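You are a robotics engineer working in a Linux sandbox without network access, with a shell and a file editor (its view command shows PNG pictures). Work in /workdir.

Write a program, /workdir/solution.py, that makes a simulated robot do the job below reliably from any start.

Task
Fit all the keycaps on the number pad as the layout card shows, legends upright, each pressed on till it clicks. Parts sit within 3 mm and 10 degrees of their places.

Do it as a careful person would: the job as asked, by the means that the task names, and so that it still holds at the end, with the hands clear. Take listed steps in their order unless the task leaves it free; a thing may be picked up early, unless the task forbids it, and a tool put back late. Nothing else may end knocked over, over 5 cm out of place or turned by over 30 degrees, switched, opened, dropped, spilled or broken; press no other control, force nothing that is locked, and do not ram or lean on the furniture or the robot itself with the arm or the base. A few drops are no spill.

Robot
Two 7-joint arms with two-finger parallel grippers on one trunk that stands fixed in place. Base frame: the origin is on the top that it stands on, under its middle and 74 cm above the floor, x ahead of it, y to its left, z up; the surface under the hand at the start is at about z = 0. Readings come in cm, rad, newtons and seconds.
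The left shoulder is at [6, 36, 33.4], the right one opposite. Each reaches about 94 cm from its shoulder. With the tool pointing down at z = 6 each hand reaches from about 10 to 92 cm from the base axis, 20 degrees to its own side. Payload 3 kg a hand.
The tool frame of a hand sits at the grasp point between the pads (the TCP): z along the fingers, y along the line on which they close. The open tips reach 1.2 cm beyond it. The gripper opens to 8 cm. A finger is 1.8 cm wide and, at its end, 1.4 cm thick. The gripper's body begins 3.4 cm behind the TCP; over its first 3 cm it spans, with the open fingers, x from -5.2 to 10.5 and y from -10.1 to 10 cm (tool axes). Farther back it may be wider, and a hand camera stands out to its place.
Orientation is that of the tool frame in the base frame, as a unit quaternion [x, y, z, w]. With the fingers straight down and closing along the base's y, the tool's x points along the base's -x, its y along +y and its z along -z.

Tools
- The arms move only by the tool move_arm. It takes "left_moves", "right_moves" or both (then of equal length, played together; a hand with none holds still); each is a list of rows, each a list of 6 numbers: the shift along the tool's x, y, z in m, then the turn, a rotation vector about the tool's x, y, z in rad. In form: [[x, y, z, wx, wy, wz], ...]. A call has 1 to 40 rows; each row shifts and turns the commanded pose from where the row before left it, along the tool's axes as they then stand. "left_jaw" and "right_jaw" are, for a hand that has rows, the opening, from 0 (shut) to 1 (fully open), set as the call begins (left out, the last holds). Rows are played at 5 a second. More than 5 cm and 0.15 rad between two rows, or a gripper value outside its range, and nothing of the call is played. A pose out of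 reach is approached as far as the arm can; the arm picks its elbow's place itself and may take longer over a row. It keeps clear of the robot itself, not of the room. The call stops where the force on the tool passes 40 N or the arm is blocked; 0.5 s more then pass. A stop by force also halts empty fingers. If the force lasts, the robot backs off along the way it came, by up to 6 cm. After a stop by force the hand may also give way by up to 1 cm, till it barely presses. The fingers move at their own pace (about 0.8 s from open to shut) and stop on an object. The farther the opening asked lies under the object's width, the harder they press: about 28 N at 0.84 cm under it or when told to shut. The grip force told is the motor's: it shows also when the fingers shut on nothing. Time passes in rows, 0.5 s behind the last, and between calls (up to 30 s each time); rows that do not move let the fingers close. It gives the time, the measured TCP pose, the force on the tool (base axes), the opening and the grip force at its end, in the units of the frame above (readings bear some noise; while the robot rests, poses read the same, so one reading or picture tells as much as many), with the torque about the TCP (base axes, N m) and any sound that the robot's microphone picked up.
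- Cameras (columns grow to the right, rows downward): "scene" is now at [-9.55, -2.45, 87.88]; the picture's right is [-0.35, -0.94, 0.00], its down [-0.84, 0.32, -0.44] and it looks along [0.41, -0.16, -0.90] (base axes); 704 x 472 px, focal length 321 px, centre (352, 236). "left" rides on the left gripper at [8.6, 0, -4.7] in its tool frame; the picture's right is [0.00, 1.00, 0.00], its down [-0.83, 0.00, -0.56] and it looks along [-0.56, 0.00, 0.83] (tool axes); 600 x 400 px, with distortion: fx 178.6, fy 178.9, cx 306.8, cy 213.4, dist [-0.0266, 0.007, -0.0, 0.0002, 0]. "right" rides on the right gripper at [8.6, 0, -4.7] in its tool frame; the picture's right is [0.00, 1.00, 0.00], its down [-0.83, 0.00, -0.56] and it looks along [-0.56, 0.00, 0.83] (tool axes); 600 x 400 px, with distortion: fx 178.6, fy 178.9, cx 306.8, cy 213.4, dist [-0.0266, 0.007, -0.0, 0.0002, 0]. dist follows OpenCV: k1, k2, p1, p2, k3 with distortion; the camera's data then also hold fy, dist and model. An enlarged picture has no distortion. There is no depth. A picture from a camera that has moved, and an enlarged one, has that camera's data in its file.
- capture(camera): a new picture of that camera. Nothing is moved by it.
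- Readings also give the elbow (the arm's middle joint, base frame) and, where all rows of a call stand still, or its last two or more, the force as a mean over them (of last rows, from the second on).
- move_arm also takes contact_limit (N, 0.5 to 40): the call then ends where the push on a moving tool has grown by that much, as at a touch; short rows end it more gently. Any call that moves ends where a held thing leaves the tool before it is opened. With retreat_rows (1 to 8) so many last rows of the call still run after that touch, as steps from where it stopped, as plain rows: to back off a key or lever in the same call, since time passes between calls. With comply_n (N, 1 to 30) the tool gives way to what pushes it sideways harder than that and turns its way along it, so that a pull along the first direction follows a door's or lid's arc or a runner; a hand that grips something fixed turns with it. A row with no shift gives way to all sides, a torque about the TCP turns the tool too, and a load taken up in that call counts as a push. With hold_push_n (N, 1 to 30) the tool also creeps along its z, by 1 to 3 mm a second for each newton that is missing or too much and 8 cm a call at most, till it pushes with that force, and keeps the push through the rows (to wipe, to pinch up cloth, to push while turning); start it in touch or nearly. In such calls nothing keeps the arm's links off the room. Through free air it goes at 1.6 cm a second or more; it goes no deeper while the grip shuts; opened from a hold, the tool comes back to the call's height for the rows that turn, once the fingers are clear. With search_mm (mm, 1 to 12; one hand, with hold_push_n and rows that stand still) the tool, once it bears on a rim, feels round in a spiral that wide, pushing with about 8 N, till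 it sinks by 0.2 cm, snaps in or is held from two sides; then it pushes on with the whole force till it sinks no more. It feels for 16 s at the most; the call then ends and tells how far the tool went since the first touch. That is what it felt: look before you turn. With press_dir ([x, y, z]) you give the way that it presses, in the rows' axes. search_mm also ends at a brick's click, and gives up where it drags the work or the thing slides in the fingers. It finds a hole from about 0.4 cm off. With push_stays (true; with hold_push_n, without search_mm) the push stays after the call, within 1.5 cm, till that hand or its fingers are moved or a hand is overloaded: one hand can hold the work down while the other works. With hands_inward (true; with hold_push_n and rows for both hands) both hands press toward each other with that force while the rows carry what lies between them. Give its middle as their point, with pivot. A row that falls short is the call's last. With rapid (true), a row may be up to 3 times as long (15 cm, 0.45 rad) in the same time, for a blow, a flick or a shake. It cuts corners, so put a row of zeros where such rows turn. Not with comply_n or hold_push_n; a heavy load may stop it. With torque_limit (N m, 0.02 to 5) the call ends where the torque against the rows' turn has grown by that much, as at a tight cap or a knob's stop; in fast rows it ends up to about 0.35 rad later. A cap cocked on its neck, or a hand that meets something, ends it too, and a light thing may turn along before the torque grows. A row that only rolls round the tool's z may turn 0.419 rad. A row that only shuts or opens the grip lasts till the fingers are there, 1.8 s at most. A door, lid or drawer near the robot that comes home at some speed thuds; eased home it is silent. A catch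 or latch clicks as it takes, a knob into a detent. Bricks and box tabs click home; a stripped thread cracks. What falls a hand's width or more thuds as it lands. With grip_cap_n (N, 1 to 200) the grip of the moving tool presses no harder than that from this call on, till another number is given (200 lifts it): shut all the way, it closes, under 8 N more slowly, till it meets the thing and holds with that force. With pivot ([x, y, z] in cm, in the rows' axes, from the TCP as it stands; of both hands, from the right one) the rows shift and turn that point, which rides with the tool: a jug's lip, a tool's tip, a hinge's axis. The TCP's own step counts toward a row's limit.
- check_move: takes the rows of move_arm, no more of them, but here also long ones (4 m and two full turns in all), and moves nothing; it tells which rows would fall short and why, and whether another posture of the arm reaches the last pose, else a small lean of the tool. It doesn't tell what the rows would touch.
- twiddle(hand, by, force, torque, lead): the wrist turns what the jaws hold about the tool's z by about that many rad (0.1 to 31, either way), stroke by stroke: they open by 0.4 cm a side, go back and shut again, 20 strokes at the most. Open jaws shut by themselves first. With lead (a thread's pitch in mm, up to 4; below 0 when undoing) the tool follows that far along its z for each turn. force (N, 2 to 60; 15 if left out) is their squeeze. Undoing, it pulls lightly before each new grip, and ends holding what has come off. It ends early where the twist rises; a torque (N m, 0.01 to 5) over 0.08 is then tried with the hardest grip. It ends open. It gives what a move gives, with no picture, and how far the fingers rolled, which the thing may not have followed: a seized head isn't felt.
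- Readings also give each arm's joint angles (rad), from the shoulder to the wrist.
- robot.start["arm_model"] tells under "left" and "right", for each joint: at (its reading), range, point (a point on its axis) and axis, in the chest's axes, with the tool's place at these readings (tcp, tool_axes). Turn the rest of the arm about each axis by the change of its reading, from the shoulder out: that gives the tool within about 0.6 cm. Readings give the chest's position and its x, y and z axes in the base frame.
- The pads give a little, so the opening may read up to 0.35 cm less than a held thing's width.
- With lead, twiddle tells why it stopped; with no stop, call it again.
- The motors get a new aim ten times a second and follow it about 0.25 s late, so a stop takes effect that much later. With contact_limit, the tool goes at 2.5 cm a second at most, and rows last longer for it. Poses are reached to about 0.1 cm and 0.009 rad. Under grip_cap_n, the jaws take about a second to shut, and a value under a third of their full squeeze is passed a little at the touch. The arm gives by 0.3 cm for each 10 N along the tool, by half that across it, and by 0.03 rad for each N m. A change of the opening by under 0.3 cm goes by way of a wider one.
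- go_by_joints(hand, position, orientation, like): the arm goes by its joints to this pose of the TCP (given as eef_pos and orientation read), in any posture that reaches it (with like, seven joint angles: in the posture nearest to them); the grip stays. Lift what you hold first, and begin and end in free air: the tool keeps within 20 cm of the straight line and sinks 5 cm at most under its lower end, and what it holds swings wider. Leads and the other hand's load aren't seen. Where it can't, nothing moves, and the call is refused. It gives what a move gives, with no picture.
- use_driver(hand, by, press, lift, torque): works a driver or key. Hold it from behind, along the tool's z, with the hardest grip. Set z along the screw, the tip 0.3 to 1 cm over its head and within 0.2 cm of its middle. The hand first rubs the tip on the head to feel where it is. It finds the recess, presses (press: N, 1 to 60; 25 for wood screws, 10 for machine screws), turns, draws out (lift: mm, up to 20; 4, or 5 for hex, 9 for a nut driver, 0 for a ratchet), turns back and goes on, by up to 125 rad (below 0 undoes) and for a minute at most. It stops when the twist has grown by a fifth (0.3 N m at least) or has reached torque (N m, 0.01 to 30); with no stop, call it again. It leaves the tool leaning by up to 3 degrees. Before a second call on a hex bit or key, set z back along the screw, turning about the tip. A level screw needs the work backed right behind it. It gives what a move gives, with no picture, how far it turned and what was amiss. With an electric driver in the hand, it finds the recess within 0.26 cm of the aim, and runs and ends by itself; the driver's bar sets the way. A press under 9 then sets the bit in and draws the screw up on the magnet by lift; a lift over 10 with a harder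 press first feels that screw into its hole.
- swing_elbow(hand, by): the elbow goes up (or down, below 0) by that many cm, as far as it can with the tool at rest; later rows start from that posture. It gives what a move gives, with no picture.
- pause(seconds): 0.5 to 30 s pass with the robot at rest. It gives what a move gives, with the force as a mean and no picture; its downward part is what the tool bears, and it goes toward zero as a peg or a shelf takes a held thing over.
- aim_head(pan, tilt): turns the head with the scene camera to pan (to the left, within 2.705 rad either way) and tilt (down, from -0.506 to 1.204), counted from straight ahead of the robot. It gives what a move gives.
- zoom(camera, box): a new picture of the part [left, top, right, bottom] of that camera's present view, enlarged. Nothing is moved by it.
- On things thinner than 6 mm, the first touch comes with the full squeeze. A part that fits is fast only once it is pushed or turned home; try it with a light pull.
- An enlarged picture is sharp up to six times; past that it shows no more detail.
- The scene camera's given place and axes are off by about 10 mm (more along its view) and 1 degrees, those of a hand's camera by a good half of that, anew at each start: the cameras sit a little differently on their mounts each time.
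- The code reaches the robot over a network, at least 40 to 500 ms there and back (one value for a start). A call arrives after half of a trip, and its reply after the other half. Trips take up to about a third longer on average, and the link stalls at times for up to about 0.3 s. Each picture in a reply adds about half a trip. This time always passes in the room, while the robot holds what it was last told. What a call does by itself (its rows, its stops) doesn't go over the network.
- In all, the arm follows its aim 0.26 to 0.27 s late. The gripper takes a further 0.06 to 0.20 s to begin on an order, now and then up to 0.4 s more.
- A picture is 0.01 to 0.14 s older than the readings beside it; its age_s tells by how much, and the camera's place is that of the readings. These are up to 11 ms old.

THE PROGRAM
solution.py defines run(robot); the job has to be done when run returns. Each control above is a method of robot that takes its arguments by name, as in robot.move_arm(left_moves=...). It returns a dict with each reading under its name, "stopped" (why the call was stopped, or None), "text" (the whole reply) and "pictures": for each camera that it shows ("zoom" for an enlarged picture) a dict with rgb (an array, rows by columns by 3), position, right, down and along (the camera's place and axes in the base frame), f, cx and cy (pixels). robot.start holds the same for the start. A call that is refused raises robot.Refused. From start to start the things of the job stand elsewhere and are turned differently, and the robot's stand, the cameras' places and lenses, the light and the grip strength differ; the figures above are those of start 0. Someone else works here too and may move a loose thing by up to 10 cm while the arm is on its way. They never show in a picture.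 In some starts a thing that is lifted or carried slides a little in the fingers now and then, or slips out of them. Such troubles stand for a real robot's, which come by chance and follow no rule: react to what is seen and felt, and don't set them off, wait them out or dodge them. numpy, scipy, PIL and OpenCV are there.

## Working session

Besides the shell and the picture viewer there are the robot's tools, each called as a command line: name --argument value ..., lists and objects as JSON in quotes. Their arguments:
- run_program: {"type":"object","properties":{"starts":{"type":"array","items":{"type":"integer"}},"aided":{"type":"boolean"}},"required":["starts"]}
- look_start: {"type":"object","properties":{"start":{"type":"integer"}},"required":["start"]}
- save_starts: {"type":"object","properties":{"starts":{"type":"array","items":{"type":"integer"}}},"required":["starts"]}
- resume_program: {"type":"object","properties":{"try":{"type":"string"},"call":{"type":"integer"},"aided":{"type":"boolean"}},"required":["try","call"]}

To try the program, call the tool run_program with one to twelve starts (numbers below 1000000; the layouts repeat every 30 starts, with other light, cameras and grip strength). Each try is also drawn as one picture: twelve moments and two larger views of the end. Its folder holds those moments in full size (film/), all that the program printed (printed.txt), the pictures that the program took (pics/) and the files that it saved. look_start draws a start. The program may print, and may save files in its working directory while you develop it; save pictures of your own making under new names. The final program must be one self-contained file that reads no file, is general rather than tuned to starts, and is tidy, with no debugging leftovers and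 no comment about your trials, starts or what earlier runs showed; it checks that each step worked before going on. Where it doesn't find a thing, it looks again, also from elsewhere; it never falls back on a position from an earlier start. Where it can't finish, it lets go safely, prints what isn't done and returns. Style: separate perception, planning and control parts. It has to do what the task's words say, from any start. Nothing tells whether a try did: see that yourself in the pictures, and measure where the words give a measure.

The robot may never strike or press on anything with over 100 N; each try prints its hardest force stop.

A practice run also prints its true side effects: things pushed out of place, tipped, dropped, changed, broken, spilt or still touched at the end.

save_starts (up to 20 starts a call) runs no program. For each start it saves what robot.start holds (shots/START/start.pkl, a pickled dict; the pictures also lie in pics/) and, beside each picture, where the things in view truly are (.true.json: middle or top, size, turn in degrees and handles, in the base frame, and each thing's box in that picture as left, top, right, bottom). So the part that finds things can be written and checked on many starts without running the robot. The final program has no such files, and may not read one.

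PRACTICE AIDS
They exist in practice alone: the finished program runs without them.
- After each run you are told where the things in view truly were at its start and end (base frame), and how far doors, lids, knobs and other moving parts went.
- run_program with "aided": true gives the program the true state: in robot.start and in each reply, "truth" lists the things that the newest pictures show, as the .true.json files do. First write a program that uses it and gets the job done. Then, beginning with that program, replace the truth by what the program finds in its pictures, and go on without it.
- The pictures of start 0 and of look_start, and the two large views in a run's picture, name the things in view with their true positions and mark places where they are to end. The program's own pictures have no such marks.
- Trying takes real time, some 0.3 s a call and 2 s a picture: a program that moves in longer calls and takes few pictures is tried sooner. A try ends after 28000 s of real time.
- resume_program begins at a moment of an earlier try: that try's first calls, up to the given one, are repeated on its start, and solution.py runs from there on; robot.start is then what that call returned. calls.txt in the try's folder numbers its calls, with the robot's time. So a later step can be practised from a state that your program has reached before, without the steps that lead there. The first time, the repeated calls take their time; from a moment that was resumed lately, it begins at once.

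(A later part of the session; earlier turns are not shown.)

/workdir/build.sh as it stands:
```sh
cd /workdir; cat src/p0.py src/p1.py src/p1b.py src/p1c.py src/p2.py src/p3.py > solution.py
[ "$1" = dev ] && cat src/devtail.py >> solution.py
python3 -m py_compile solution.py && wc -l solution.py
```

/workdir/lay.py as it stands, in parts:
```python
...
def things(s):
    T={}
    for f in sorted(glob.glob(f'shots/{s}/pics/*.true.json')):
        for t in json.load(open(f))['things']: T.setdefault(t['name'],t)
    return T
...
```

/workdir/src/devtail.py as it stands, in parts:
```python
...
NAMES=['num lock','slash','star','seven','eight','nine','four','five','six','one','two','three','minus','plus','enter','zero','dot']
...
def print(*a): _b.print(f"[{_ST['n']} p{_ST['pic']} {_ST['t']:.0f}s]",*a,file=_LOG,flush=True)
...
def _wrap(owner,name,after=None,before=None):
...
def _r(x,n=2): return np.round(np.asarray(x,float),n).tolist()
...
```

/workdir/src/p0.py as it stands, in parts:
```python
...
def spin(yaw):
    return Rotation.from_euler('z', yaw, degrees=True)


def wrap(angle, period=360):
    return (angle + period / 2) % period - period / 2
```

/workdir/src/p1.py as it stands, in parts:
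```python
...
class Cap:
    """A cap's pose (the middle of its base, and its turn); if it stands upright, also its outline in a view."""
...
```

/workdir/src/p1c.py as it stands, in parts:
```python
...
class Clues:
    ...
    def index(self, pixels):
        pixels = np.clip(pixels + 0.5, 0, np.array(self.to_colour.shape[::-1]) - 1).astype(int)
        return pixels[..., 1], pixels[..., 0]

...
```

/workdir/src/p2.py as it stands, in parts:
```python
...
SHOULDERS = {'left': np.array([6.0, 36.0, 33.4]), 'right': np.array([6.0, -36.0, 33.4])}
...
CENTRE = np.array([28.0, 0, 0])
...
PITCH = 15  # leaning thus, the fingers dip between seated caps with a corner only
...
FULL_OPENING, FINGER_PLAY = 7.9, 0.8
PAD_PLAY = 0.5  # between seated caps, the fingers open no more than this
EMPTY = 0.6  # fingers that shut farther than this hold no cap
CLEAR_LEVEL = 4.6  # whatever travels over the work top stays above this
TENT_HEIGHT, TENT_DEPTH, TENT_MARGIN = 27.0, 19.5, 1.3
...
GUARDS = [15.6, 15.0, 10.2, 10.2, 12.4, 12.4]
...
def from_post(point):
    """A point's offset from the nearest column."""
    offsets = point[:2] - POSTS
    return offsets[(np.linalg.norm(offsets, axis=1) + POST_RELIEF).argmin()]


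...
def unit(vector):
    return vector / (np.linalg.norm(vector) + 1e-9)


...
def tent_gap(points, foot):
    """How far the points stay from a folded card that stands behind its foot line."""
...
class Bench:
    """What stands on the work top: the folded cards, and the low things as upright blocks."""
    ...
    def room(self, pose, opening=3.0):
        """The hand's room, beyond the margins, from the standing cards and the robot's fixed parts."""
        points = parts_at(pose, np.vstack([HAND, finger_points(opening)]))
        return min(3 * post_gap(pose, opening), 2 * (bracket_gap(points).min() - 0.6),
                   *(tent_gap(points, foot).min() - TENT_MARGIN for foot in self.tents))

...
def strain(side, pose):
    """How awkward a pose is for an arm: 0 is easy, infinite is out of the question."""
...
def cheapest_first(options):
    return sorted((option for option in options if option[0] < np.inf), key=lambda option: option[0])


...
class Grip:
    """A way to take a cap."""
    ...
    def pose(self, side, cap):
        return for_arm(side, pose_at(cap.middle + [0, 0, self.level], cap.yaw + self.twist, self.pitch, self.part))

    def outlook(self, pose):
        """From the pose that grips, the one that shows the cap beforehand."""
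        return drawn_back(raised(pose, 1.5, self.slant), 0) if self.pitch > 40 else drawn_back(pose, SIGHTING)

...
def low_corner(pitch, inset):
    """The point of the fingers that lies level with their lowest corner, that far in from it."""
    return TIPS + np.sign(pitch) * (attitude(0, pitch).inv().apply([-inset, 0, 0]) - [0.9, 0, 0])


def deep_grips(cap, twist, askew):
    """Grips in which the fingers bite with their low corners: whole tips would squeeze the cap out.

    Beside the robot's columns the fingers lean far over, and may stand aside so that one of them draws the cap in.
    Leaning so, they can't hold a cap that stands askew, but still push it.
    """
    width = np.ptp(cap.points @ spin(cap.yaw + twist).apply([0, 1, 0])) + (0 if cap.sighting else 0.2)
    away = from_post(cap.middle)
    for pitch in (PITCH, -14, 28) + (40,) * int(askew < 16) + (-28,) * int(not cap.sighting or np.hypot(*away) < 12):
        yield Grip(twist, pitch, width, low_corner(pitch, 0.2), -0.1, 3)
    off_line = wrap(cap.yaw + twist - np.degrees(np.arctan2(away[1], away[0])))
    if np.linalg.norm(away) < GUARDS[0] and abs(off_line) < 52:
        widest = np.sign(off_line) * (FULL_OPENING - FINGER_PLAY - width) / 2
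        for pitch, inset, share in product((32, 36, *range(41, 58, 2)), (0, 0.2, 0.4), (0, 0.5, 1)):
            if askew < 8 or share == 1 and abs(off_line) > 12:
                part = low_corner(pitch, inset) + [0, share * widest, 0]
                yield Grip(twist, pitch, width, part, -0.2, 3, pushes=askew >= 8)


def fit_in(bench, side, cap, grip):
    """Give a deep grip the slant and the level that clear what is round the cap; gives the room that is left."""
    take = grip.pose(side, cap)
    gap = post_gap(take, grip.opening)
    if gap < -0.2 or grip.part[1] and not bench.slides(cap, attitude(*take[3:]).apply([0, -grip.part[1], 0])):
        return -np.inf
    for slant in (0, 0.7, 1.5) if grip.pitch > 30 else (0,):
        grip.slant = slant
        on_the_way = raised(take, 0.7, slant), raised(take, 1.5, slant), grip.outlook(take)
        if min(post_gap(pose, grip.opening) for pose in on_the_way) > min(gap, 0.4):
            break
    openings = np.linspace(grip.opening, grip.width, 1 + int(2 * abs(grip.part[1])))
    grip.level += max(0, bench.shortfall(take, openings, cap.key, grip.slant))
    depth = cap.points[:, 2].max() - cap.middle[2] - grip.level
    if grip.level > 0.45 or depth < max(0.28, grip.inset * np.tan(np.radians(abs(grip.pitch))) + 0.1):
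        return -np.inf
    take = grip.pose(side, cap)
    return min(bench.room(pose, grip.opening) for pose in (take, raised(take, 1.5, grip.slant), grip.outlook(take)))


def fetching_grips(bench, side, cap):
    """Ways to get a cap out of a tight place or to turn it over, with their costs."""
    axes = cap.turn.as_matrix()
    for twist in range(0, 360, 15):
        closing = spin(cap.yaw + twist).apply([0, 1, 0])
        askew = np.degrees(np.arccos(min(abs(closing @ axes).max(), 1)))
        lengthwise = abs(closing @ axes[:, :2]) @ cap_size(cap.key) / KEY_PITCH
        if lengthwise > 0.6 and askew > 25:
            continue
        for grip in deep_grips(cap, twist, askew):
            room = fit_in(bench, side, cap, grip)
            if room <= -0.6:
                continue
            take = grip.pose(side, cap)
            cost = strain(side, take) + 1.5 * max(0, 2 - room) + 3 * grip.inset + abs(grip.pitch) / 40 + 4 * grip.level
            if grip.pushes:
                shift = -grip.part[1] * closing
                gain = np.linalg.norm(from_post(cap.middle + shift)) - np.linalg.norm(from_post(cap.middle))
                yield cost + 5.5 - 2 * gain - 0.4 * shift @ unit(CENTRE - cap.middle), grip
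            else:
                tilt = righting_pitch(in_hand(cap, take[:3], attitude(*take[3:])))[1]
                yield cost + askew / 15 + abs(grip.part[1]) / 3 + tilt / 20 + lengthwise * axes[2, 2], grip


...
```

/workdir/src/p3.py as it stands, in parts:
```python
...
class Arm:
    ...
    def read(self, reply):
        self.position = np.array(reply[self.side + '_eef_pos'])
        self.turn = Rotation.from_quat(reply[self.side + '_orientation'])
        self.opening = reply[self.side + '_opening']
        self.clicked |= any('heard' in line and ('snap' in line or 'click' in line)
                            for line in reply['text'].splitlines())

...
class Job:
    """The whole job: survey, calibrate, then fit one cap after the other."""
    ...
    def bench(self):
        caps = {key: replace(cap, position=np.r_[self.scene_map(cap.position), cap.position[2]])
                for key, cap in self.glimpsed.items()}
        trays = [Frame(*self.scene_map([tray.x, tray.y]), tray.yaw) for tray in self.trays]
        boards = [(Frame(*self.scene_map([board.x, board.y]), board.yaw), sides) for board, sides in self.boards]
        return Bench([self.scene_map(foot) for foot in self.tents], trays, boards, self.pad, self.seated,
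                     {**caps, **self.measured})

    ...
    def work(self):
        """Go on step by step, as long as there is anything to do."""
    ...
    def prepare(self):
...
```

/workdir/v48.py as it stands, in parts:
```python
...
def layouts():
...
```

View /workdir/pics/m.png

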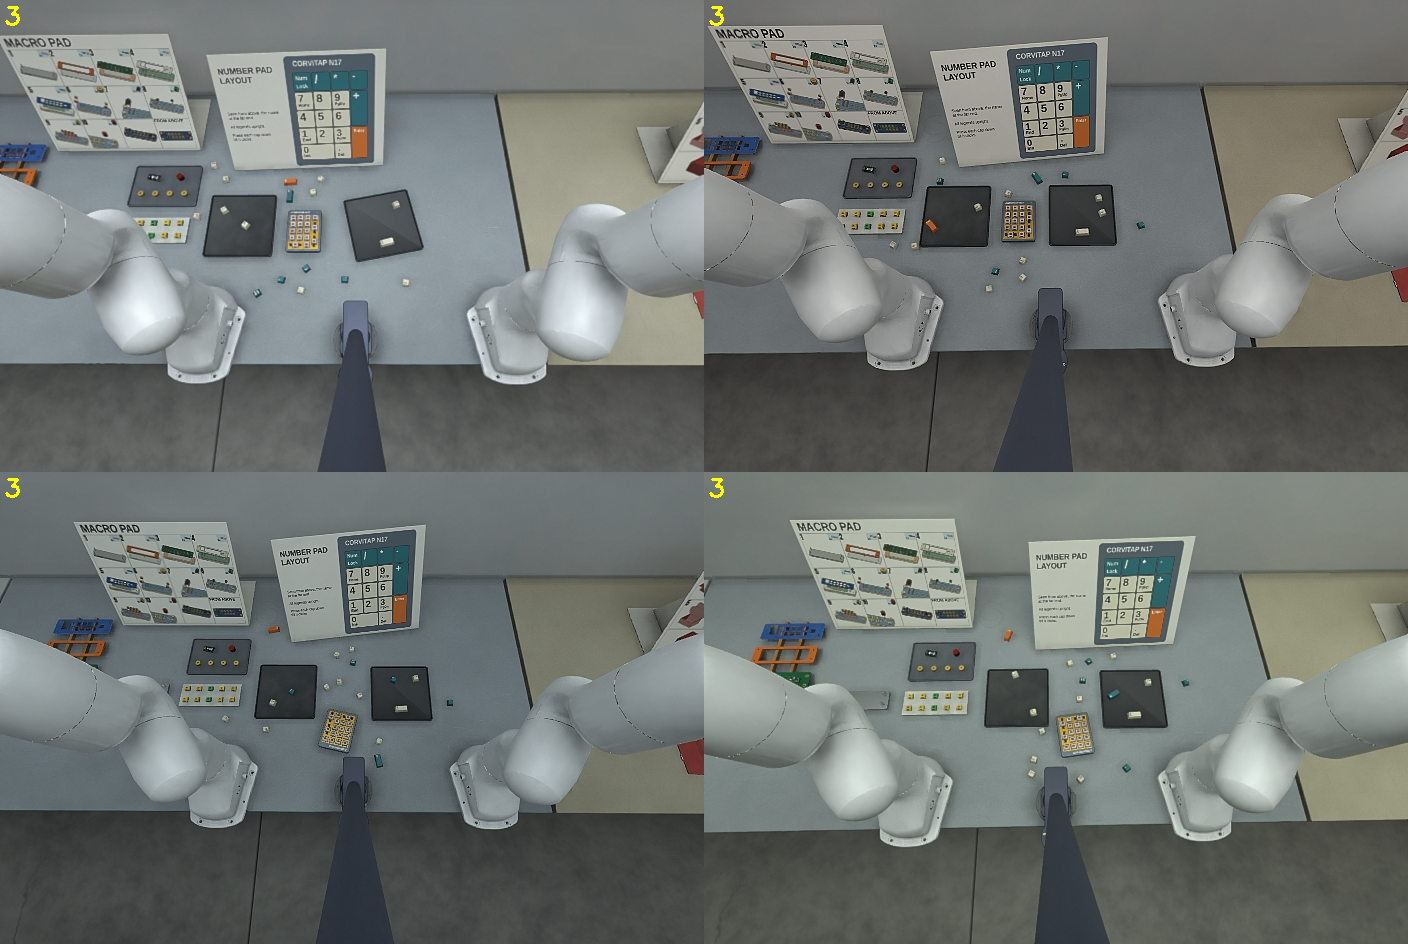

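```bash
cd /workdir; cp -r src old/src_044; python3 - <<'E'
p=open('src/p2.py').read()
old=p[p.index("def deep_grips("):p.index("def fit_in(")]
new='''def deep_grips(bench, cap, twist, askew):
    """Grips in which the fingers bite with their low corners: whole tips would squeeze the cap out.

    Beside a standing card or a column of the robot, the hand may stand aside so that one finger draws the cap in.
    At the columns the fingers lean far over; so they can't hold a cap that stands askew, but still push it.
    """
    closing = spin(cap.yaw + twist).apply([0, 1, 0])
    width = np.ptp(cap.points @ closing) + (0 if cap.sighting else 0.2)
    aside = np.array([0, FULL_OPENING - FINGER_PLAY - width, 0]) / 2
    away, outward = from_post(cap.middle), closing @ unit(cap.middle - CENTRE)
    by_card = any(tent_gap(cap.points, foot).min() < 8 for foot in bench.tents)
    awkward = by_card or np.hypot(*away) < 12 or not cap.sighting
    for pitch in (PITCH, -14, 28) + (40,) * int(askew < 16) + (-28,) * int(awkward):
        yield Grip(twist, pitch, width, low_corner(pitch, 0.2), -0.1, 3)
        if by_card and abs(outward) > 0.5:
            yield Grip(twist, pitch, width, low_corner(pitch, 0.5) + np.sign(outward) * aside, -0.1, 3, pushes=True)
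    off_line = wrap(cap.yaw + twist - np.degrees(np.arctan2(away[1], away[0])))
    if np.linalg.norm(away) < GUARDS[0] and abs(off_line) < 52:
        for pitch, inset, share in product((32, 36, *range(41, 58, 2)), (0, 0.2, 0.4), (0, 0.5, 1)):
            if askew < 8 or share == 1 and abs(off_line) > 12:
                part = low_corner(pitch, inset) + share * np.sign(off_line) * aside
                yield Grip(twist, pitch, width, part, -0.2, 3, pushes=askew >= 8)


'''
p=p.replace(old,new)
p=p.replace("for grip in deep_grips(cap, twist, askew):","for grip in deep_grips(bench, cap, twist, askew):")
p=p.replace('''                gain = np.linalg.norm(from_post(cap.middle + shift)) - np.linalg.norm(from_post(cap.middle))
                yield cost + 5.5 - 2 * gain - 0.4 * shift @ unit(CENTRE - cap.middle), grip''','''                before, after = (min(np.linalg.norm(from_post(cap.middle + by)), 20) for by in (0, shift))
                yield cost + 5.5 - 2 * (after - before) - 0.4 * shift @ unit(CENTRE - cap.middle), grip''')
open('src/p2.py','w').write(p)
E
cat > v51.py <<'E'
from v48 import *
import time
LY=layouts(); rng=np.random.default_rng(1)
for s,k in [(0,14),(8,14),(11,5),(13,9),(26,14),(0,6),(1,4)]:
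    t=lay.things(s)[NAMES[k]+' keycap']; d,P,tents=LY[s][-1]
    cap=Cap(k,np.r_[t['centre'][:2],0],spin(t['yaw']),(1,1)); b0=Bench(tents,[],[],P,set(),{k:cap}); res=[]; t0=time.time()
    for i in range(30):
        b=Bench([x+rng.uniform(-.6,.6,2)+rng.uniform(-.3,.3,(2,2)) for x in tents],[],[],P,set(),{k:cap})
        o=cheapest_first([(c,side,g) for side in SHOULDERS for c,g in fetching_grips(b,side,cap)])
        if o:
            c,side,g=o[0]; take=g.pose(side,cap); res.append((len(o),min(b0.room(p,g.opening) for p in (take,g.outlook(take))),g.pushes,g.pitch,g.twist))
        else: res.append((0,np.nan,0,0,0))
    R=np.array(res,float); print(s,NAMES[k],'none',(R[:,0]==0).sum(),'n',np.percentile(R[:,0],[0,50]),'true room',np.round(np.nanpercentile(R[:,1],[0,20,50]),1),'push',R[:,2].sum(),sorted(set((r[4],r[3],r[2]) for r in res)),round((time.time()-t0)/30,2))
E
python3 v51.py
```

```text
Still running in the background as job /tmp/bash_jobs.1000/7c7616f324e6 (pid 11653).
```

```bash
cat /tmp/bash_jobs.1000/7c7616f324e6/stdout; top -bn1 | head -15; nproc
```

```text
0 enter none 0 n [ 3.  16.5] true room [-0.5 -0.4 -0.4] push 4.0 [(15, -14, False), (15, -14, True), (165, 15, False), (195, 28, False)] 2.5
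8 enter none 0 n [ 1. 10.] true room [-0.7 -0.7 -0.7] push 6.0 [(0, 40, False), (120, -14, True), (165, -14, False), (180, -28, False)] 1.97
11 nine none 0 n [11. 24.] true room [-0.5 -0.3 -0.3] push 0.0 [(270, -28, False), (270, -14, False), (300, -28, False)] 3.05
13 one none 0 n [2. 4.] true room [0.5 0.5 0.5] push 0.0 [(150, -28, False)] 2.89
26 enter none 0 n [1. 2.] true room [-0.4 -0.4 -0.4] push 11.0 [(75, -14, False), (75, -14, True)] 2.45
0 four none 0 n [10. 22.] true room [0.1 0.1 0.1] push 0.0 [(0, 40, False)] 3.37
1 eight none 0 n [ 8. 21.] true room [0.5 0.5 0.5] push 0.0 [(90, 40, False)] 3.5
top - 05:01:41 up 12:40,  0 users,  load average: 0.62, 0.91, 0.97
Tasks: 73 total, 1 running, 72 sleep, 0 d-sleep, 0 stopped, 0 zombie
%Cpu(s):  0.0 us,  0.0 sy,  0.0 ni,100.0 id,  0.0 wa,  0.0 hi,  0.0 si,  0.0 st 
MiB Mem :   3987.3 total,   3193.7 free,    417.7 used,    645.4 buff/cache     
MiB Swap:      0.0 total,      0.0 free,      0.0 used.   3569.6 avail Mem 

  PID USER      PR  NI    VIRT    RES    SHR S  %CPU  %MEM     TIME+ COMMAND
11413 root      20   0       0      0      0 I   4.9   0.0   0:00.20 kworker/0+
    1 root      10 -10   70304  15380  10048 S   0.0   0.4   6:24.91 process_a+
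    2 root      20   0       0      0      0 S   0.0   0.0   0:00.01 kthreadd
    3 root      20   0       0      0      0 S   0.0   0.0   0:00.00 pool_work+
    4 root       0 -20       0      0      0 I   0.0   0.0   0:00.00 kworker/R+
    5 root       0 -20       0      0      0 I   0.0   0.0   0:00.00 kworker/R+
    6 root       0 -20       0      0      0 I   0.0   0.0   0:00.00 kworker/R+
    7 root       0 -20       0      0      0 I   0.0   0.0   0:00.00 kworker/R+
2
```

```bash
cd /workdir; diff old/src_041/p3.py old/src_043/p3.py; diff old/src_041/p2.py old/src_043/p2.py | head -150; for d in 021_start5 026_start0 026_start17 026_start5 028_start9; do echo $d; grep -B2 "passed its limit" runs/$d/log.txt | cut -c1-150 | head -4; done; ls runs | cut -c1-3 | uniq -c | tr '\n' ' '
```

```text
487c487
<         arm.travel([drawn_back(raised(arm.pose, 2), 0)], 1.5)
---
>         arm.travel([hover_pose(arm.pose)], 1.5)
510c510
<             if not self.go_to_any(arm, [hover_pose(self.over_stem(arm, grip, RESTING_LEVEL), key)], step=3):
---
>             if not self.go_to_any(arm, [stem_outlook(self.over_stem(arm, grip, RESTING_LEVEL), key)], step=3):
530c530
<         level = max(RESTING_LEVEL - 0.02, PRESSED_TOP + 0.11 + arm.at(base)[2] - arm.at(PINCH)[2])
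---
>         level = max(RESTING_LEVEL - 0.02, PRESSED_TOP + 0.06 + arm.at(base)[2] - arm.at(grip.part)[2])
550c550
<         arm.move([pose_at(start, arm.pose[3], PITCH, PRESS)], 1.0)
---
>         arm.move([pose_at(start, *arm.pose[3:], PRESS)], 1.0)
586c586
<         onward = next(routes(self.bench, above, hover_pose(put, cap.key)), None)
---
>         onward = next(routes(self.bench, above, stem_outlook(put, cap.key)), None)
15d14
< PINCH = np.array([-0.7, 0, 1.2])
19c18,19
< GRIP_DEPTH = 0.4
---
> PAD_PITCHES = PITCH, 28, 40, 46  # the steeper ones are for keys near the robot's mast
> GRIP_DEPTH = 0.45
289,291c289,313
< def hover_pose(pose, key):
<     """From the pose that lays a cap on its stem, the one that shows the stem beneath it."""
<     return drawn_back(raised(pose, 2.0), 1.2 + 0.8 * cap_size(key).sum())
---
> def hover_pose(pose, back=0):
>     """From a pose at a cap or a stem, the one that shows what lies beneath the fingers."""
>     return drawn_back(raised(pose, 2.0), back + max(0, pose[4] - PITCH) / 10)
> 
> 
> def stem_outlook(pose, key):
>     return hover_pose(pose, 1.2 + 0.8 * cap_size(key).sum())
> 
> 
> def shallow_grips(bench, side, key):
>     """The least leaning grips with which the arm gets over a key's stem."""
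>     home = bench.pad.cap(key)
>     for pitch in PAD_PITCHES:
>         grips = []
>         for twist in (0, 90, 180, 270):
>             grip = Grip(twist, pitch, 1.4 + cap_size(key)[0 if twist % 180 else 1],
>                         low_corner(pitch, 0.2 * PITCH / pitch), CAP_HEIGHT / 2 - GRIP_DEPTH, 0.08)
>             put = grip.pose(side, home)
>             outlooks = stem_outlook(put, key), hover_pose(raised(put, 0.8))
>             if (all(bench.room(pose, grip.opening) > 0 for pose in (put, raised(put, 1.5), *outlooks))
>                     and all(in_sight(pose, home.middle) for pose in outlooks) and strain(side, put) < np.inf):
>                 grips.append(grip)
>         if grips:
>             return grips
>     return []
295,298c317,318
<     """Shallow grips with which the arm can put the cap straight on its stem, with their costs."""
<     for twist in (0, 90, 180, 270):
<         extra = cap_size(cap.key)[0 if twist % 180 else 1]
<         grip = Grip(twist, PITCH, 1.4 + extra, PINCH, CAP_HEIGHT / 2 - GRIP_DEPTH, 0.08)
---
>     """Grips with which the arm can put the cap straight on its stem, with their costs."""
>     for grip in shallow_grips(bench, side, cap.key):
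302,303c322,323
<             yield (strain(side, take) + strain(side, put) + max(0, 4 - room) / 2 + extra
<                    + abs(take[3] - put[3]) / 400), grip
---
>             yield (strain(side, take) + strain(side, put) + max(0, 4 - room) / 2 + grip.width - 1.4
>                    + (grip.pitch - PITCH) / 10 + abs(take[3] - put[3]) / 400), grip
421,425c441,443
<     top = bench.pad.place(KEY_XY[cap.key], RESTING_LEVEL + CAP_HEIGHT + 2.5)
<     for twist in (0, 90, 180, 270):
<         pose = for_arm(side, pose_at(top, bench.pad.yaw + twist, PITCH, PRESS))
<         if bench.room(raised(pose, -3)) > 0:
<             yield strain(side, pose), pose
---
>     for grip in shallow_grips(bench, side, cap.key):
>         pose = hover_pose(raised(grip.pose(side, bench.pad.cap(cap.key)), 1.1))
>         yield strain(side, pose), pose
021_start5
[320 p70 417s]   lies 7 2.4 0.96 [-0.03  0.03  0.  ]
[324 p70 424s]   press 0.25 [37.35  5.63  3.27] [ 0.1  -0.07  0.76] False
[325 p70 426s]    STOP stopped in row 4 (right hand): the force on the tool passed its limit at 40 N (the readings are from after the stop); the comma
026_start0
[856 p130 1260s]   sight [7.89, 6.31, 0.0] 149.0 ('err', [0.09, 0.01, -0.03], np.float64(0.0), 'tilt', 0)
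[858 p130 1264s]     lower 5 False pinch 0.56 F [-0.1, -0.4, 0.1] 
[860 p130 1267s] !! STOP stopped in row 2 (right hand): the force on the tool passed its limit at 40 N (the reading
[860 p130 1267s] !! setback: the right arm was stopped in row 2 (right hand): the force on the tool passed its limit at 40 N (the
026_start17
[1593 p232 2561s] fetch right seven [29.2, -5.3, 1.1] -4 tilt 103 (180, -28, np.float64(2.0), np.float64(0.16))
[1597 p232 2574s]     lower 5 False pinch 1.67 F [0.2, -0.3, -0.2] 
[1599 p232 2577s] !! STOP stopped in row 1 (right hand): the force on the tool passed its limit at 40 N (the reading
026_start5
[1186 p165 1863s]   sight [14.07, -19.48, 0.0] 67.9 ('err', [-0.03, 0.02, -0.03], np.float64(-0.1), 'tilt', 0)
[1189 p165 1868s]     lower 5 False pinch 0.36 F [0.4, -0.9, 0.1] 
[1190 p165 1870s] !! STOP stopped in row 1 (left hand): the force on the tool passed its limit at 40 N (the readings
028_start9
[33 p3 64s] !! STOP stopped in row 3 (right hand): the held thing left the tool; the commanded pose is now the
[34 p4 64s] four pitch 15 px -0.19 lev -0.2 askew 0 len False cap 8 | open 1.61 1.32 0.01 F [-1.3, 0.3, 2.2] 6.2 | moved [-0.1, -0.2, -4.0] tilt 0 [No
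[35 p4 66s] !! STOP stopped in row 3 (right hand): the force on the tool passed its limit at 40 N (the reading
[35 p4 66s] !! setback: the right arm was stopped in row 3 (right hand): the force on the tool passed its limit at 40 N (the
      1 002       1 004       1 005       1 006       1 007       1 008       4 009       1 010       1 011       1 012      10 013       4 014       1 015       6 016       2 017       6 018      10 019       1 020       2 021       4 022       2 023       1 024       1 025       6 026       1 027       2 028       1 029       6 030       1 031       1 032       1 033       1 034       6 035       2 036       6 037       6 038      12 039       1 040      12 041       1 042      12 043      12 044 
```

```bash
cd /workdir; python3 - <<'E'
p=open('src/p2.py').read()
p=p.replace("PAD_PLAY = 0.5  # between seated caps, the fingers open no more than this\n","")
p=p.replace('''            if room <= -0.6:
                continue
            take = grip.pose(side, cap)
            cost = strain(side, take) + 1.5 * max(0, 2 - room) + 3 * grip.inset + abs(grip.pitch) / 40 + 4 * grip.level
''','''            if room < 0.2 - TENT_MARGIN:
                continue
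            take = grip.pose(side, cap)
            cost = (strain(side, take) + 1.5 * max(0, 2 - room) + 15 * max(0, -0.5 - room) + 3 * grip.inset
                    + abs(grip.pitch) / 40 + 4 * grip.level)
''')
open('src/p2.py','w').write(p)
E
cp old/src_043/p3.py src/p3.py; cp old/src_043/devtail.py src/devtail.py
cat > src/x9.py <<'E'

# experiment: only the caps by the cards, pushes first
_fg=fetching_grips; _PU={}
def fetching_grips(bench,side,cap):
    for c,g in _fg(bench,side,cap):
        yield c-(6 if g.pushes and _PU.get(cap.key,0)<2 else 0),g
_wrap(Job,'push',lambda r,j,a,cap,*x:_PU.update({cap.key:_PU.get(cap.key,0)+1}))
def _do(self):
    self.prepare()
    b=self.bench; print('tents',_r(b.tents,1))
    for k,c in b.caps.items():
        if min(tent_gap(c.points,f).min() for f in b.tents)>7 and k not in (3,15,13): self.attempts[k]=99
    self.work()
Job.do=_do
E
sh build.sh dev; cat src/x9.py >> solution.py
```

```text
2023 solution.py
```

run_program --starts '[4050,4058,4061,4063,4076,4075]' --aided true

```text
start 4050: the program ran to its end; ended at 649 s after 395 calls; force stops 0; side effects: none; picture: runs/045_start4050/film.png
truly, at the start (base frame, cm): number pad middle [18.2, -5.4, 1.1], turned 97.0 degrees; num lock keycap middle [34.9, -8.4, 0.6], turned 173.0 degrees; slash keycap middle [41.2, -10.5, 0.6], turned 34.0 degrees; star keycap middle [33.6, -38.4, 0.6], turned -164.0 degrees; minus keycap middle [8.9, -18.8, 0.6], turned -54.0 degrees; seven keycap middle [33.7, -27.3, 1.0], turned -173.0 degrees; eight keycap middle [6.2, -6.5, 0.6], turned -139.0 degrees; nine keycap middle [24.9, 5.9, 1.0], turned -77.0 degrees; plus keycap middle [30.0, -17.0, 1.0], turned 32.0 degrees; four keycap middle [42.6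, -17.9, 0.6], turned -168.0 degrees; five keycap middle [28.9, -7.1, 0.6], turned -94.0 degrees; six keycap middle [19.4, 3.5, 0.6], turned 23.0 degrees; one keycap middle [7.8, 6.3, 0.6], turned 149.0 degrees; two keycap middle [11.6, 5.6, 0.6], turned -12.0 degrees; three keycap middle [36.8, 11.3, 1.0], turned 23.0 degrees; enter keycap middle [50.7, 13.8, 0.6], turned -107.0 degrees
truly, at the end (base frame, cm): number pad middle [18.2, -5.4, 1.1], turned 97.0 degrees; num lock keycap middle [34.9, -8.4, 0.6], turned 173.0 degrees; slash keycap middle [14.9, -6.8, 2.8], turned 97.0 degrees; star keycap middle [33.6, -38.4, 0.6], turned -164.0 degrees; minus keycap middle [8.9, -18.8, 0.6], turned -54.0 degrees; seven keycap middle [17.1, -8.4, 2.8], turned 95.0 degrees; eight keycap middle [6.2, -6.5, 0.6], turned -139.0 degrees; nine keycap middle [24.9, 5.9, 1.0], turned -77.0 degrees; plus keycap middle [17.3, -2.6, 2.8], turned 101.0 degrees; four keycap middle [19.0, -8.2, 2.8], turned 97.0 degrees; five keycap middle [28.9, -7.1, 0.6], turned -94.0 degrees; six keycap middle [19.4, 3.5, 0.6], turned 23.0 degrees; one keycap middle [7.8, 6.3, 0.6], turned 149.0 degrees; two keycap middle [11.6, 5.6, 0.6], turned -12.0 degrees; three keycap middle [36.8, 11.3, 1.0], turned 23.0 degrees; enter keycap middle [50.7, 13.8, 0.6], turned -107.0 degrees
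0 events; [395 p77 649s] Not done: the caps in row 1, column 1; row 1, column 3; row 2, column 2; row 2, column 3; row 3, column 2; row 3, column 3; row 4, column 1; row 4, column 2; row 4, column 3; row 1, column 4; row 4, column 4
[395 p77 649s] real 517

start 4058: the program ran to its end; ended at 839 s after 497 calls; force stops 0; side effects: none; picture: runs/045_start4058/film.png
truly, at the start (base frame, cm): number pad middle [27.8, -1.5, 1.1], turned -90.0 degrees; num lock keycap middle [40.9, 2.0, 0.6], turned -27.0 degrees; slash keycap middle [12.6, -4.6, 0.6], turned -62.0 degrees; star keycap middle [17.6, -6.4, 0.6], turned -60.0 degrees; minus keycap middle [15.5, -13.6, 1.0], turned 10.0 degrees; seven keycap middle [25.2, -25.1, 1.0], turned -166.0 degrees; eight keycap middle [16.2, 13.8, 0.6], turned -143.0 degrees; nine keycap middle [13.7, 0.9, 0.6], turned -34.0 degrees; plus keycap middle [23.7, -17.6, 1.0], turned -45.0 degrees; four keycap middle [19.5, -21.3, 1.0], turned -109.0 degrees; five keycap middle [27.8, 17.0, 1.0], turned 170.0 degrees; six keycap middle [29.5, 27.9, 0.6], turned -142.0 degrees; one keycap middle [31.1, 12.2, 1.0], turned 125.0 degrees; two keycap middle [35.9, -10.1, 0.6], turned 171.0 degrees; three keycap middle [34.2, 16.5, 1.0], turned 177.0 degrees; enter keycap middle [52.4, 19.0, 0.6], turned 145.0 degrees
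truly, at the end (base frame, cm): number pad middle [27.9, -1.5, 1.1], turned -90.0 degrees; num lock keycap middle [31.3, 1.3, 2.8], turned -90.0 degrees; slash keycap middle [12.6, -4.6, 0.6], turned -62.0 degrees; star keycap middle [17.6, -6.4, 0.6], turned -60.0 degrees; minus keycap middle [15.5, -13.6, 1.0], turned 10.0 degrees; seven keycap middle [29.4, 1.4, 2.8], turned -90.0 degrees; eight keycap middle [16.2, 13.8, 0.6], turned -143.0 degrees; nine keycap middle [13.7, 0.9, 0.6], turned -34.0 degrees; plus keycap middle [28.4, -4.3, 2.8], turned -90.0 degrees; four keycap middle [19.5, -21.3, 1.0], turned -109.0 degrees; five keycap middle [27.8, 17.0, 1.0], turned 170.0 degrees; six keycap middle [29.5, 27.9, 0.6], turned -142.0 degrees; one keycap middle [31.1, 12.2, 1.0], turned 125.0 degrees; two keycap middle [35.9, -10.1, 0.6], turned 171.0 degrees; three keycap middle [34.2, 16.5, 1.0], turned 177.0 degrees; enter keycap middle [24.6, -4.3, 2.8], turned -91.0 degrees
2 events; [497 p89 838s] Not done: the caps in row 1, column 2; row 1, column 3; row 2, column 2; row 2, column 3; row 3, column 1; row 3, column 2; row 3, column 3; row 4, column 1; row 4, column 2; row 4, column 3; row 1, column 4
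[497 p89 838s] real 702

start 4061: the program ran to its end; ended at 555 s after 362 calls; force stops 0; side effects: none; picture: runs/045_start4061/film.png
truly, at the start (base frame, cm): number pad middle [27.8, 8.5, 1.1], turned -90.0 degrees; num lock keycap middle [40.6, 31.2, 0.6], turned -3.0 degrees; star keycap middle [42.3, -4.3, 0.6], turned -6.0 degrees; nine keycap middle [47.2, 31.1, 0.6], turned 14.0 degrees; plus keycap middle [41.3, 3.8, 0.6], turned -58.0 degrees; two keycap middle [36.4, 11.7, 0.6], turned 68.0 degrees; enter keycap middle [26.7, 31.7, 1.0], turned -48.0 degrees; zero keycap middle [24.5, -8.4, 1.0], turned -87.0 degrees; dot keycap middle [9.6, 15.5, 0.6], turned 102.0 degrees; layout card middle [56.6, 6.1, 13.3], turned -84.0 degrees; cap tray middle [29.8, 25.5, 0.5], turned -90.0 degrees; knurled knob middle [44.2, 44.0, 1.2], turned -90.0 degrees; thumb nut middle [39.0, 42.0, 1.0], turned -15.0 degrees; thumb nut middle [39.0, 46.0, 1.0], turned -40.0 degrees; parts tray middle [41.8, 48.0, 0.5], turned -90.0 degrees; plug-in controller middle [44.2, 51.5, 1.0], turned -12.0 degrees
truly, at the end (base frame, cm): number pad middle [27.8, 8.5, 1.1], turned -90.0 degrees; num lock keycap middle [31.2, 11.4, 2.8], turned -90.0 degrees; slash keycap middle [14.2, 14.2, 0.6], turned 76.0 degrees; star keycap middle [31.2, 7.6, 2.8], turned -90.0 degrees; nine keycap middle [29.3, 7.6, 2.8], turned -90.0 degrees; plus keycap middle [28.3, 5.6, 2.8], turned -90.0 degrees; six keycap middle [21.1, 35.6, 0.6], turned 12.0 degrees; two keycap middle [36.4, 11.7, 0.6], turned 68.0 degrees; three keycap middle [21.5, 41.2, 0.6], turned 155.0 degrees; enter keycap middle [26.7, 31.7, 1.0], turned -48.0 degrees; zero keycap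 middle [23.6, 10.4, 2.8], turned -91.0 degrees; dot keycap middle [9.6, 15.5, 0.6], turned 102.0 degrees; cap tray middle [29.8, 25.5, 0.5], turned -90.0 degrees
truly, parts that move: red mailer left back ear turns from 90 (shut) to 0 (open) degrees: 0 at the start, 0 to 0 on the way, 0 at the end; stem slides from 0 (shut) to 4 (open) mm: -0 at the start, -0 to 1.6 on the way, -0 at the end
0 events; [362 p65 555s] Not done: the caps in row 1, column 2; row 2, column 2; row 3, column 1; row 3, column 2; row 3, column 3; row 4, column 1; row 4, column 2; row 4, column 3; row 1, column 4; row 4, column 4; row 5, column 3
[362 p65 555s] real 454

start 4063: the program ran to its end; ended at 944 s after 612 calls; force stops 0; side effects: none; picture: runs/045_start4063/film.png
truly, at the start (base frame, cm): number pad middle [27.8, 13.5, 1.1], turned -90.0 degrees; num lock keycap middle [11.4, 24.4, 0.6], turned 36.0 degrees; slash keycap middle [17.8, 12.5, 0.6], turned 39.0 degrees; star keycap middle [14.9, 18.6, 0.6], turned -13.0 degrees; minus keycap middle [14.9, 2.7, 0.6], turned 178.0 degrees; seven keycap middle [35.5, -10.9, 1.0], turned -161.0 degrees; eight keycap middle [43.8, 9.8, 0.6], turned -112.0 degrees; nine keycap middle [32.4, 42.7, 0.6], turned 84.0 degrees; plus keycap middle [38.5, 18.1, 0.6], turned -90.0 degrees; four keycap middle [39.6, 11.7, 0.6], turned -168.0 degrees; five keycap middle [29.6, 29.2, 1.0], turned -123.0 degrees; six keycap middle [43.9, 36.4, 0.6], turned 101.0 degrees; one keycap middle [48.4, 40.4, 0.6], turned -169.0 degrees; two keycap middle [14.0, -12.4, 0.6], turned -7.0 degrees; three keycap middle [34.0, 35.4, 1.0], turned -143.0 degrees; enter keycap middle [43.0, 18.2, 0.6], turned 2.0 degrees
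truly, at the end (base frame, cm): number pad middle [27.8, 13.5, 1.1], turned -90.0 degrees; num lock keycap middle [11.4, 24.4, 0.6], turned 36.0 degrees; slash keycap middle [17.8, 12.5, 0.6], turned 39.0 degrees; star keycap middle [14.9, 18.6, 0.6], turned -13.0 degrees; minus keycap middle [14.9, 2.7, 0.6], turned 178.0 degrees; seven keycap middle [29.3, 16.3, 2.8], turned -91.0 degrees; eight keycap middle [29.3, 14.4, 2.8], turned -89.0 degrees; nine keycap middle [32.4, 42.7, 0.6], turned 84.0 degrees; plus keycap middle [28.4, 10.6, 2.8], turned -90.0 degrees; four keycap middle [27.4, 16.3, 2.8], turned -90.0 degrees; five keycap middle [29.6, 29.2, 1.0], turned -123.0 degrees; six keycap middle [27.4, 12.5, 2.8], turned -91.0 degrees; one keycap middle [25.5, 16.3, 2.8], turned -92.0 degrees; two keycap middle [14.0, -12.4, 0.6], turned -7.0 degrees; three keycap middle [34.0, 35.4, 1.0], turned -143.0 degrees; enter keycap middle [24.5, 10.6, 2.8], turned -92.0 degrees
5 events; [612 p109 944s] Not done: the caps in row 1, column 1; row 1, column 2; row 1, column 3; row 2, column 3; row 3, column 2; row 4, column 2; row 4, column 3; row 1, column 4; row 5, column 3
[612 p109 944s] real 860

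start 4076: the program ran to its end; ended at 682 s after 410 calls; force stops 0; side effects: none; picture: runs/045_start4076/film.png
truly, at the start (base frame, cm): number pad middle [17.1, 4.5, 1.1], turned 77.0 degrees; num lock keycap middle [39.8, 0.4, 0.6], turned 77.0 degrees; minus keycap middle [26.1, -28.9, 0.6], turned -92.0 degrees; plus keycap middle [8.5, -7.0, 0.6], turned -78.0 degrees; two keycap middle [44.5, 0.7, 0.6], turned -101.0 degrees; three keycap middle [42.4, 5.5, 0.6], turned -23.0 degrees; enter keycap middle [52.1, 26.6, 0.6], turned -169.0 degrees; zero keycap middle [24.0, -14.1, 1.0], turned -86.0 degrees; dot keycap middle [14.1, -7.3, 0.6], turned -12.0 degrees; layout card middle [59.4, 0.8, 13.3], turned -82.0 degrees; knurled knob middle [44.2, 39.0, 1.2], turned -90.0 degrees; cap tray middle [29.8, 20.5, 0.5], turned -90.0 degrees; parts tray middle [41.8, 43.0, 0.5], turned -90.0 degrees; plug-in controller middle [44.2, 46.5, 1.0], turned -12.0 degrees; cap tray middle [29.3, -14.2, 0.5], turned -90.0 degrees; leaflet middle [63.2, 56.0, 13.3], turned -90.0 degrees
truly, at the end (base frame, cm): number pad middle [17.1, 4.5, 1.1], turned 77.0 degrees; num lock keycap middle [39.8, 0.4, 0.6], turned 77.0 degrees; seven keycap middle [15.0, 2.1, 2.8], turned 78.0 degrees; plus keycap middle [17.2, 7.4, 2.8], turned 78.0 degrees; five keycap middle [17.5, 25.6, 0.6], turned 94.0 degrees; six keycap middle [20.7, 37.9, 0.6], turned 148.0 degrees; two keycap middle [19.1, 3.1, 2.8], turned 76.0 degrees; three keycap middle [19.6, 4.9, 2.8], turned 77.0 degrees; enter keycap middle [20.9, 6.5, 2.8], turned 77.0 degrees; dot keycap middle [14.1, -7.3, 0.6], turned -12.0 degrees; cap tray middle [29.3, -14.2, 0.5],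 turned -90.0 degrees
truly, parts that move: stem slides from 0 (shut) to 4 (open) mm: -0 at the start, -0 to 1.3 on the way, -0 at the end
0 events; [410 p74 682s] Not done: the caps in row 1, column 1; row 1, column 2; row 1, column 3; row 2, column 2; row 2, column 3; row 3, column 1; row 3, column 2; row 3, column 3; row 4, column 1; row 1, column 4; row 5, column 3
[410 p74 682s] real 536

start 4075: the program ran to its end; ended at 567 s after 354 calls; force stops 0; side effects: none; picture: runs/045_start4075/film.png
truly, at the start (base frame, cm): number pad middle [15.5, -1.9, 1.1], turned -90.0 degrees; num lock keycap middle [26.7, 12.6, 1.0], turned 171.0 degrees; slash keycap middle [37.0, 21.3, 1.0], turned -139.0 degrees; star keycap middle [30.6, -0.7, 0.6], turned -120.0 degrees; minus keycap middle [46.3, -27.9, 0.6], turned -158.0 degrees; seven keycap middle [33.8, -25.2, 1.0], turned -176.0 degrees; eight keycap middle [35.6, -6.2, 0.6], turned 95.0 degrees; nine keycap middle [34.6, 16.5, 1.0], turned 34.0 degrees; plus keycap middle [6.7, -22.1, 0.6], turned 108.0 degrees; four keycap middle [24.6, -32.3, 0.6], turned -100.0 degrees; five keycap middle [12.7, -15.3, 0.6], turned 98.0 degrees; six keycap middle [14.9, 11.3, 0.6], turned 48.0 degrees; one keycap middle [22.0, 27.5, 0.6], turned 176.0 degrees; two keycap middle [30.8, -14.7, 1.0], turned 171.0 degrees; three keycap middle [25.0, 1.0, 0.6], turned -137.0 degrees; enter keycap middle [10.5, 19.5, 0.6], turned -151.0 degrees
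truly, at the end (base frame, cm): number pad middle [15.5, -1.9, 1.1], turned -90.0 degrees; num lock keycap middle [26.7, 12.6, 1.0], turned 171.0 degrees; slash keycap middle [18.9, -0.9, 2.8], turned -91.0 degrees; star keycap middle [30.6, -0.7, 0.6], turned -120.0 degrees; minus keycap middle [18.9, -4.8, 2.8], turned -90.0 degrees; seven keycap middle [17.0, 1.0, 2.8], turned -92.0 degrees; eight keycap middle [35.6, -6.2, 0.6], turned 95.0 degrees; nine keycap middle [34.6, 16.5, 1.0], turned 34.0 degrees; plus keycap middle [16.0, -4.8, 2.8], turned -90.0 degrees; four keycap middle [24.6, -32.3, 0.6], turned -100.0 degrees; five keycap middle [12.7, -15.3, 0.6], turned 98.0 degrees; six keycap middle [14.9, 11.3, 0.6], turned 48.0 degrees; one keycap middle [22.0, 27.5, 0.6], turned 176.0 degrees; two keycap middle [30.8, -14.7, 1.0], turned 171.0 degrees; three keycap middle [25.0, 1.0, 0.6], turned -137.0 degrees; enter keycap middle [10.5, 19.5, 0.6], turned -151.0 degrees
1 events; [354 p68 566s] Not done: the caps in row 1, column 1; row 1, column 3; row 2, column 2; row 2, column 3; row 3, column 1; row 3, column 2; row 3, column 3; row 4, column 1; row 4, column 2; row 4, column 3; row 4, column 4; row 5, column 3
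[354 p68 566s] real 439
```

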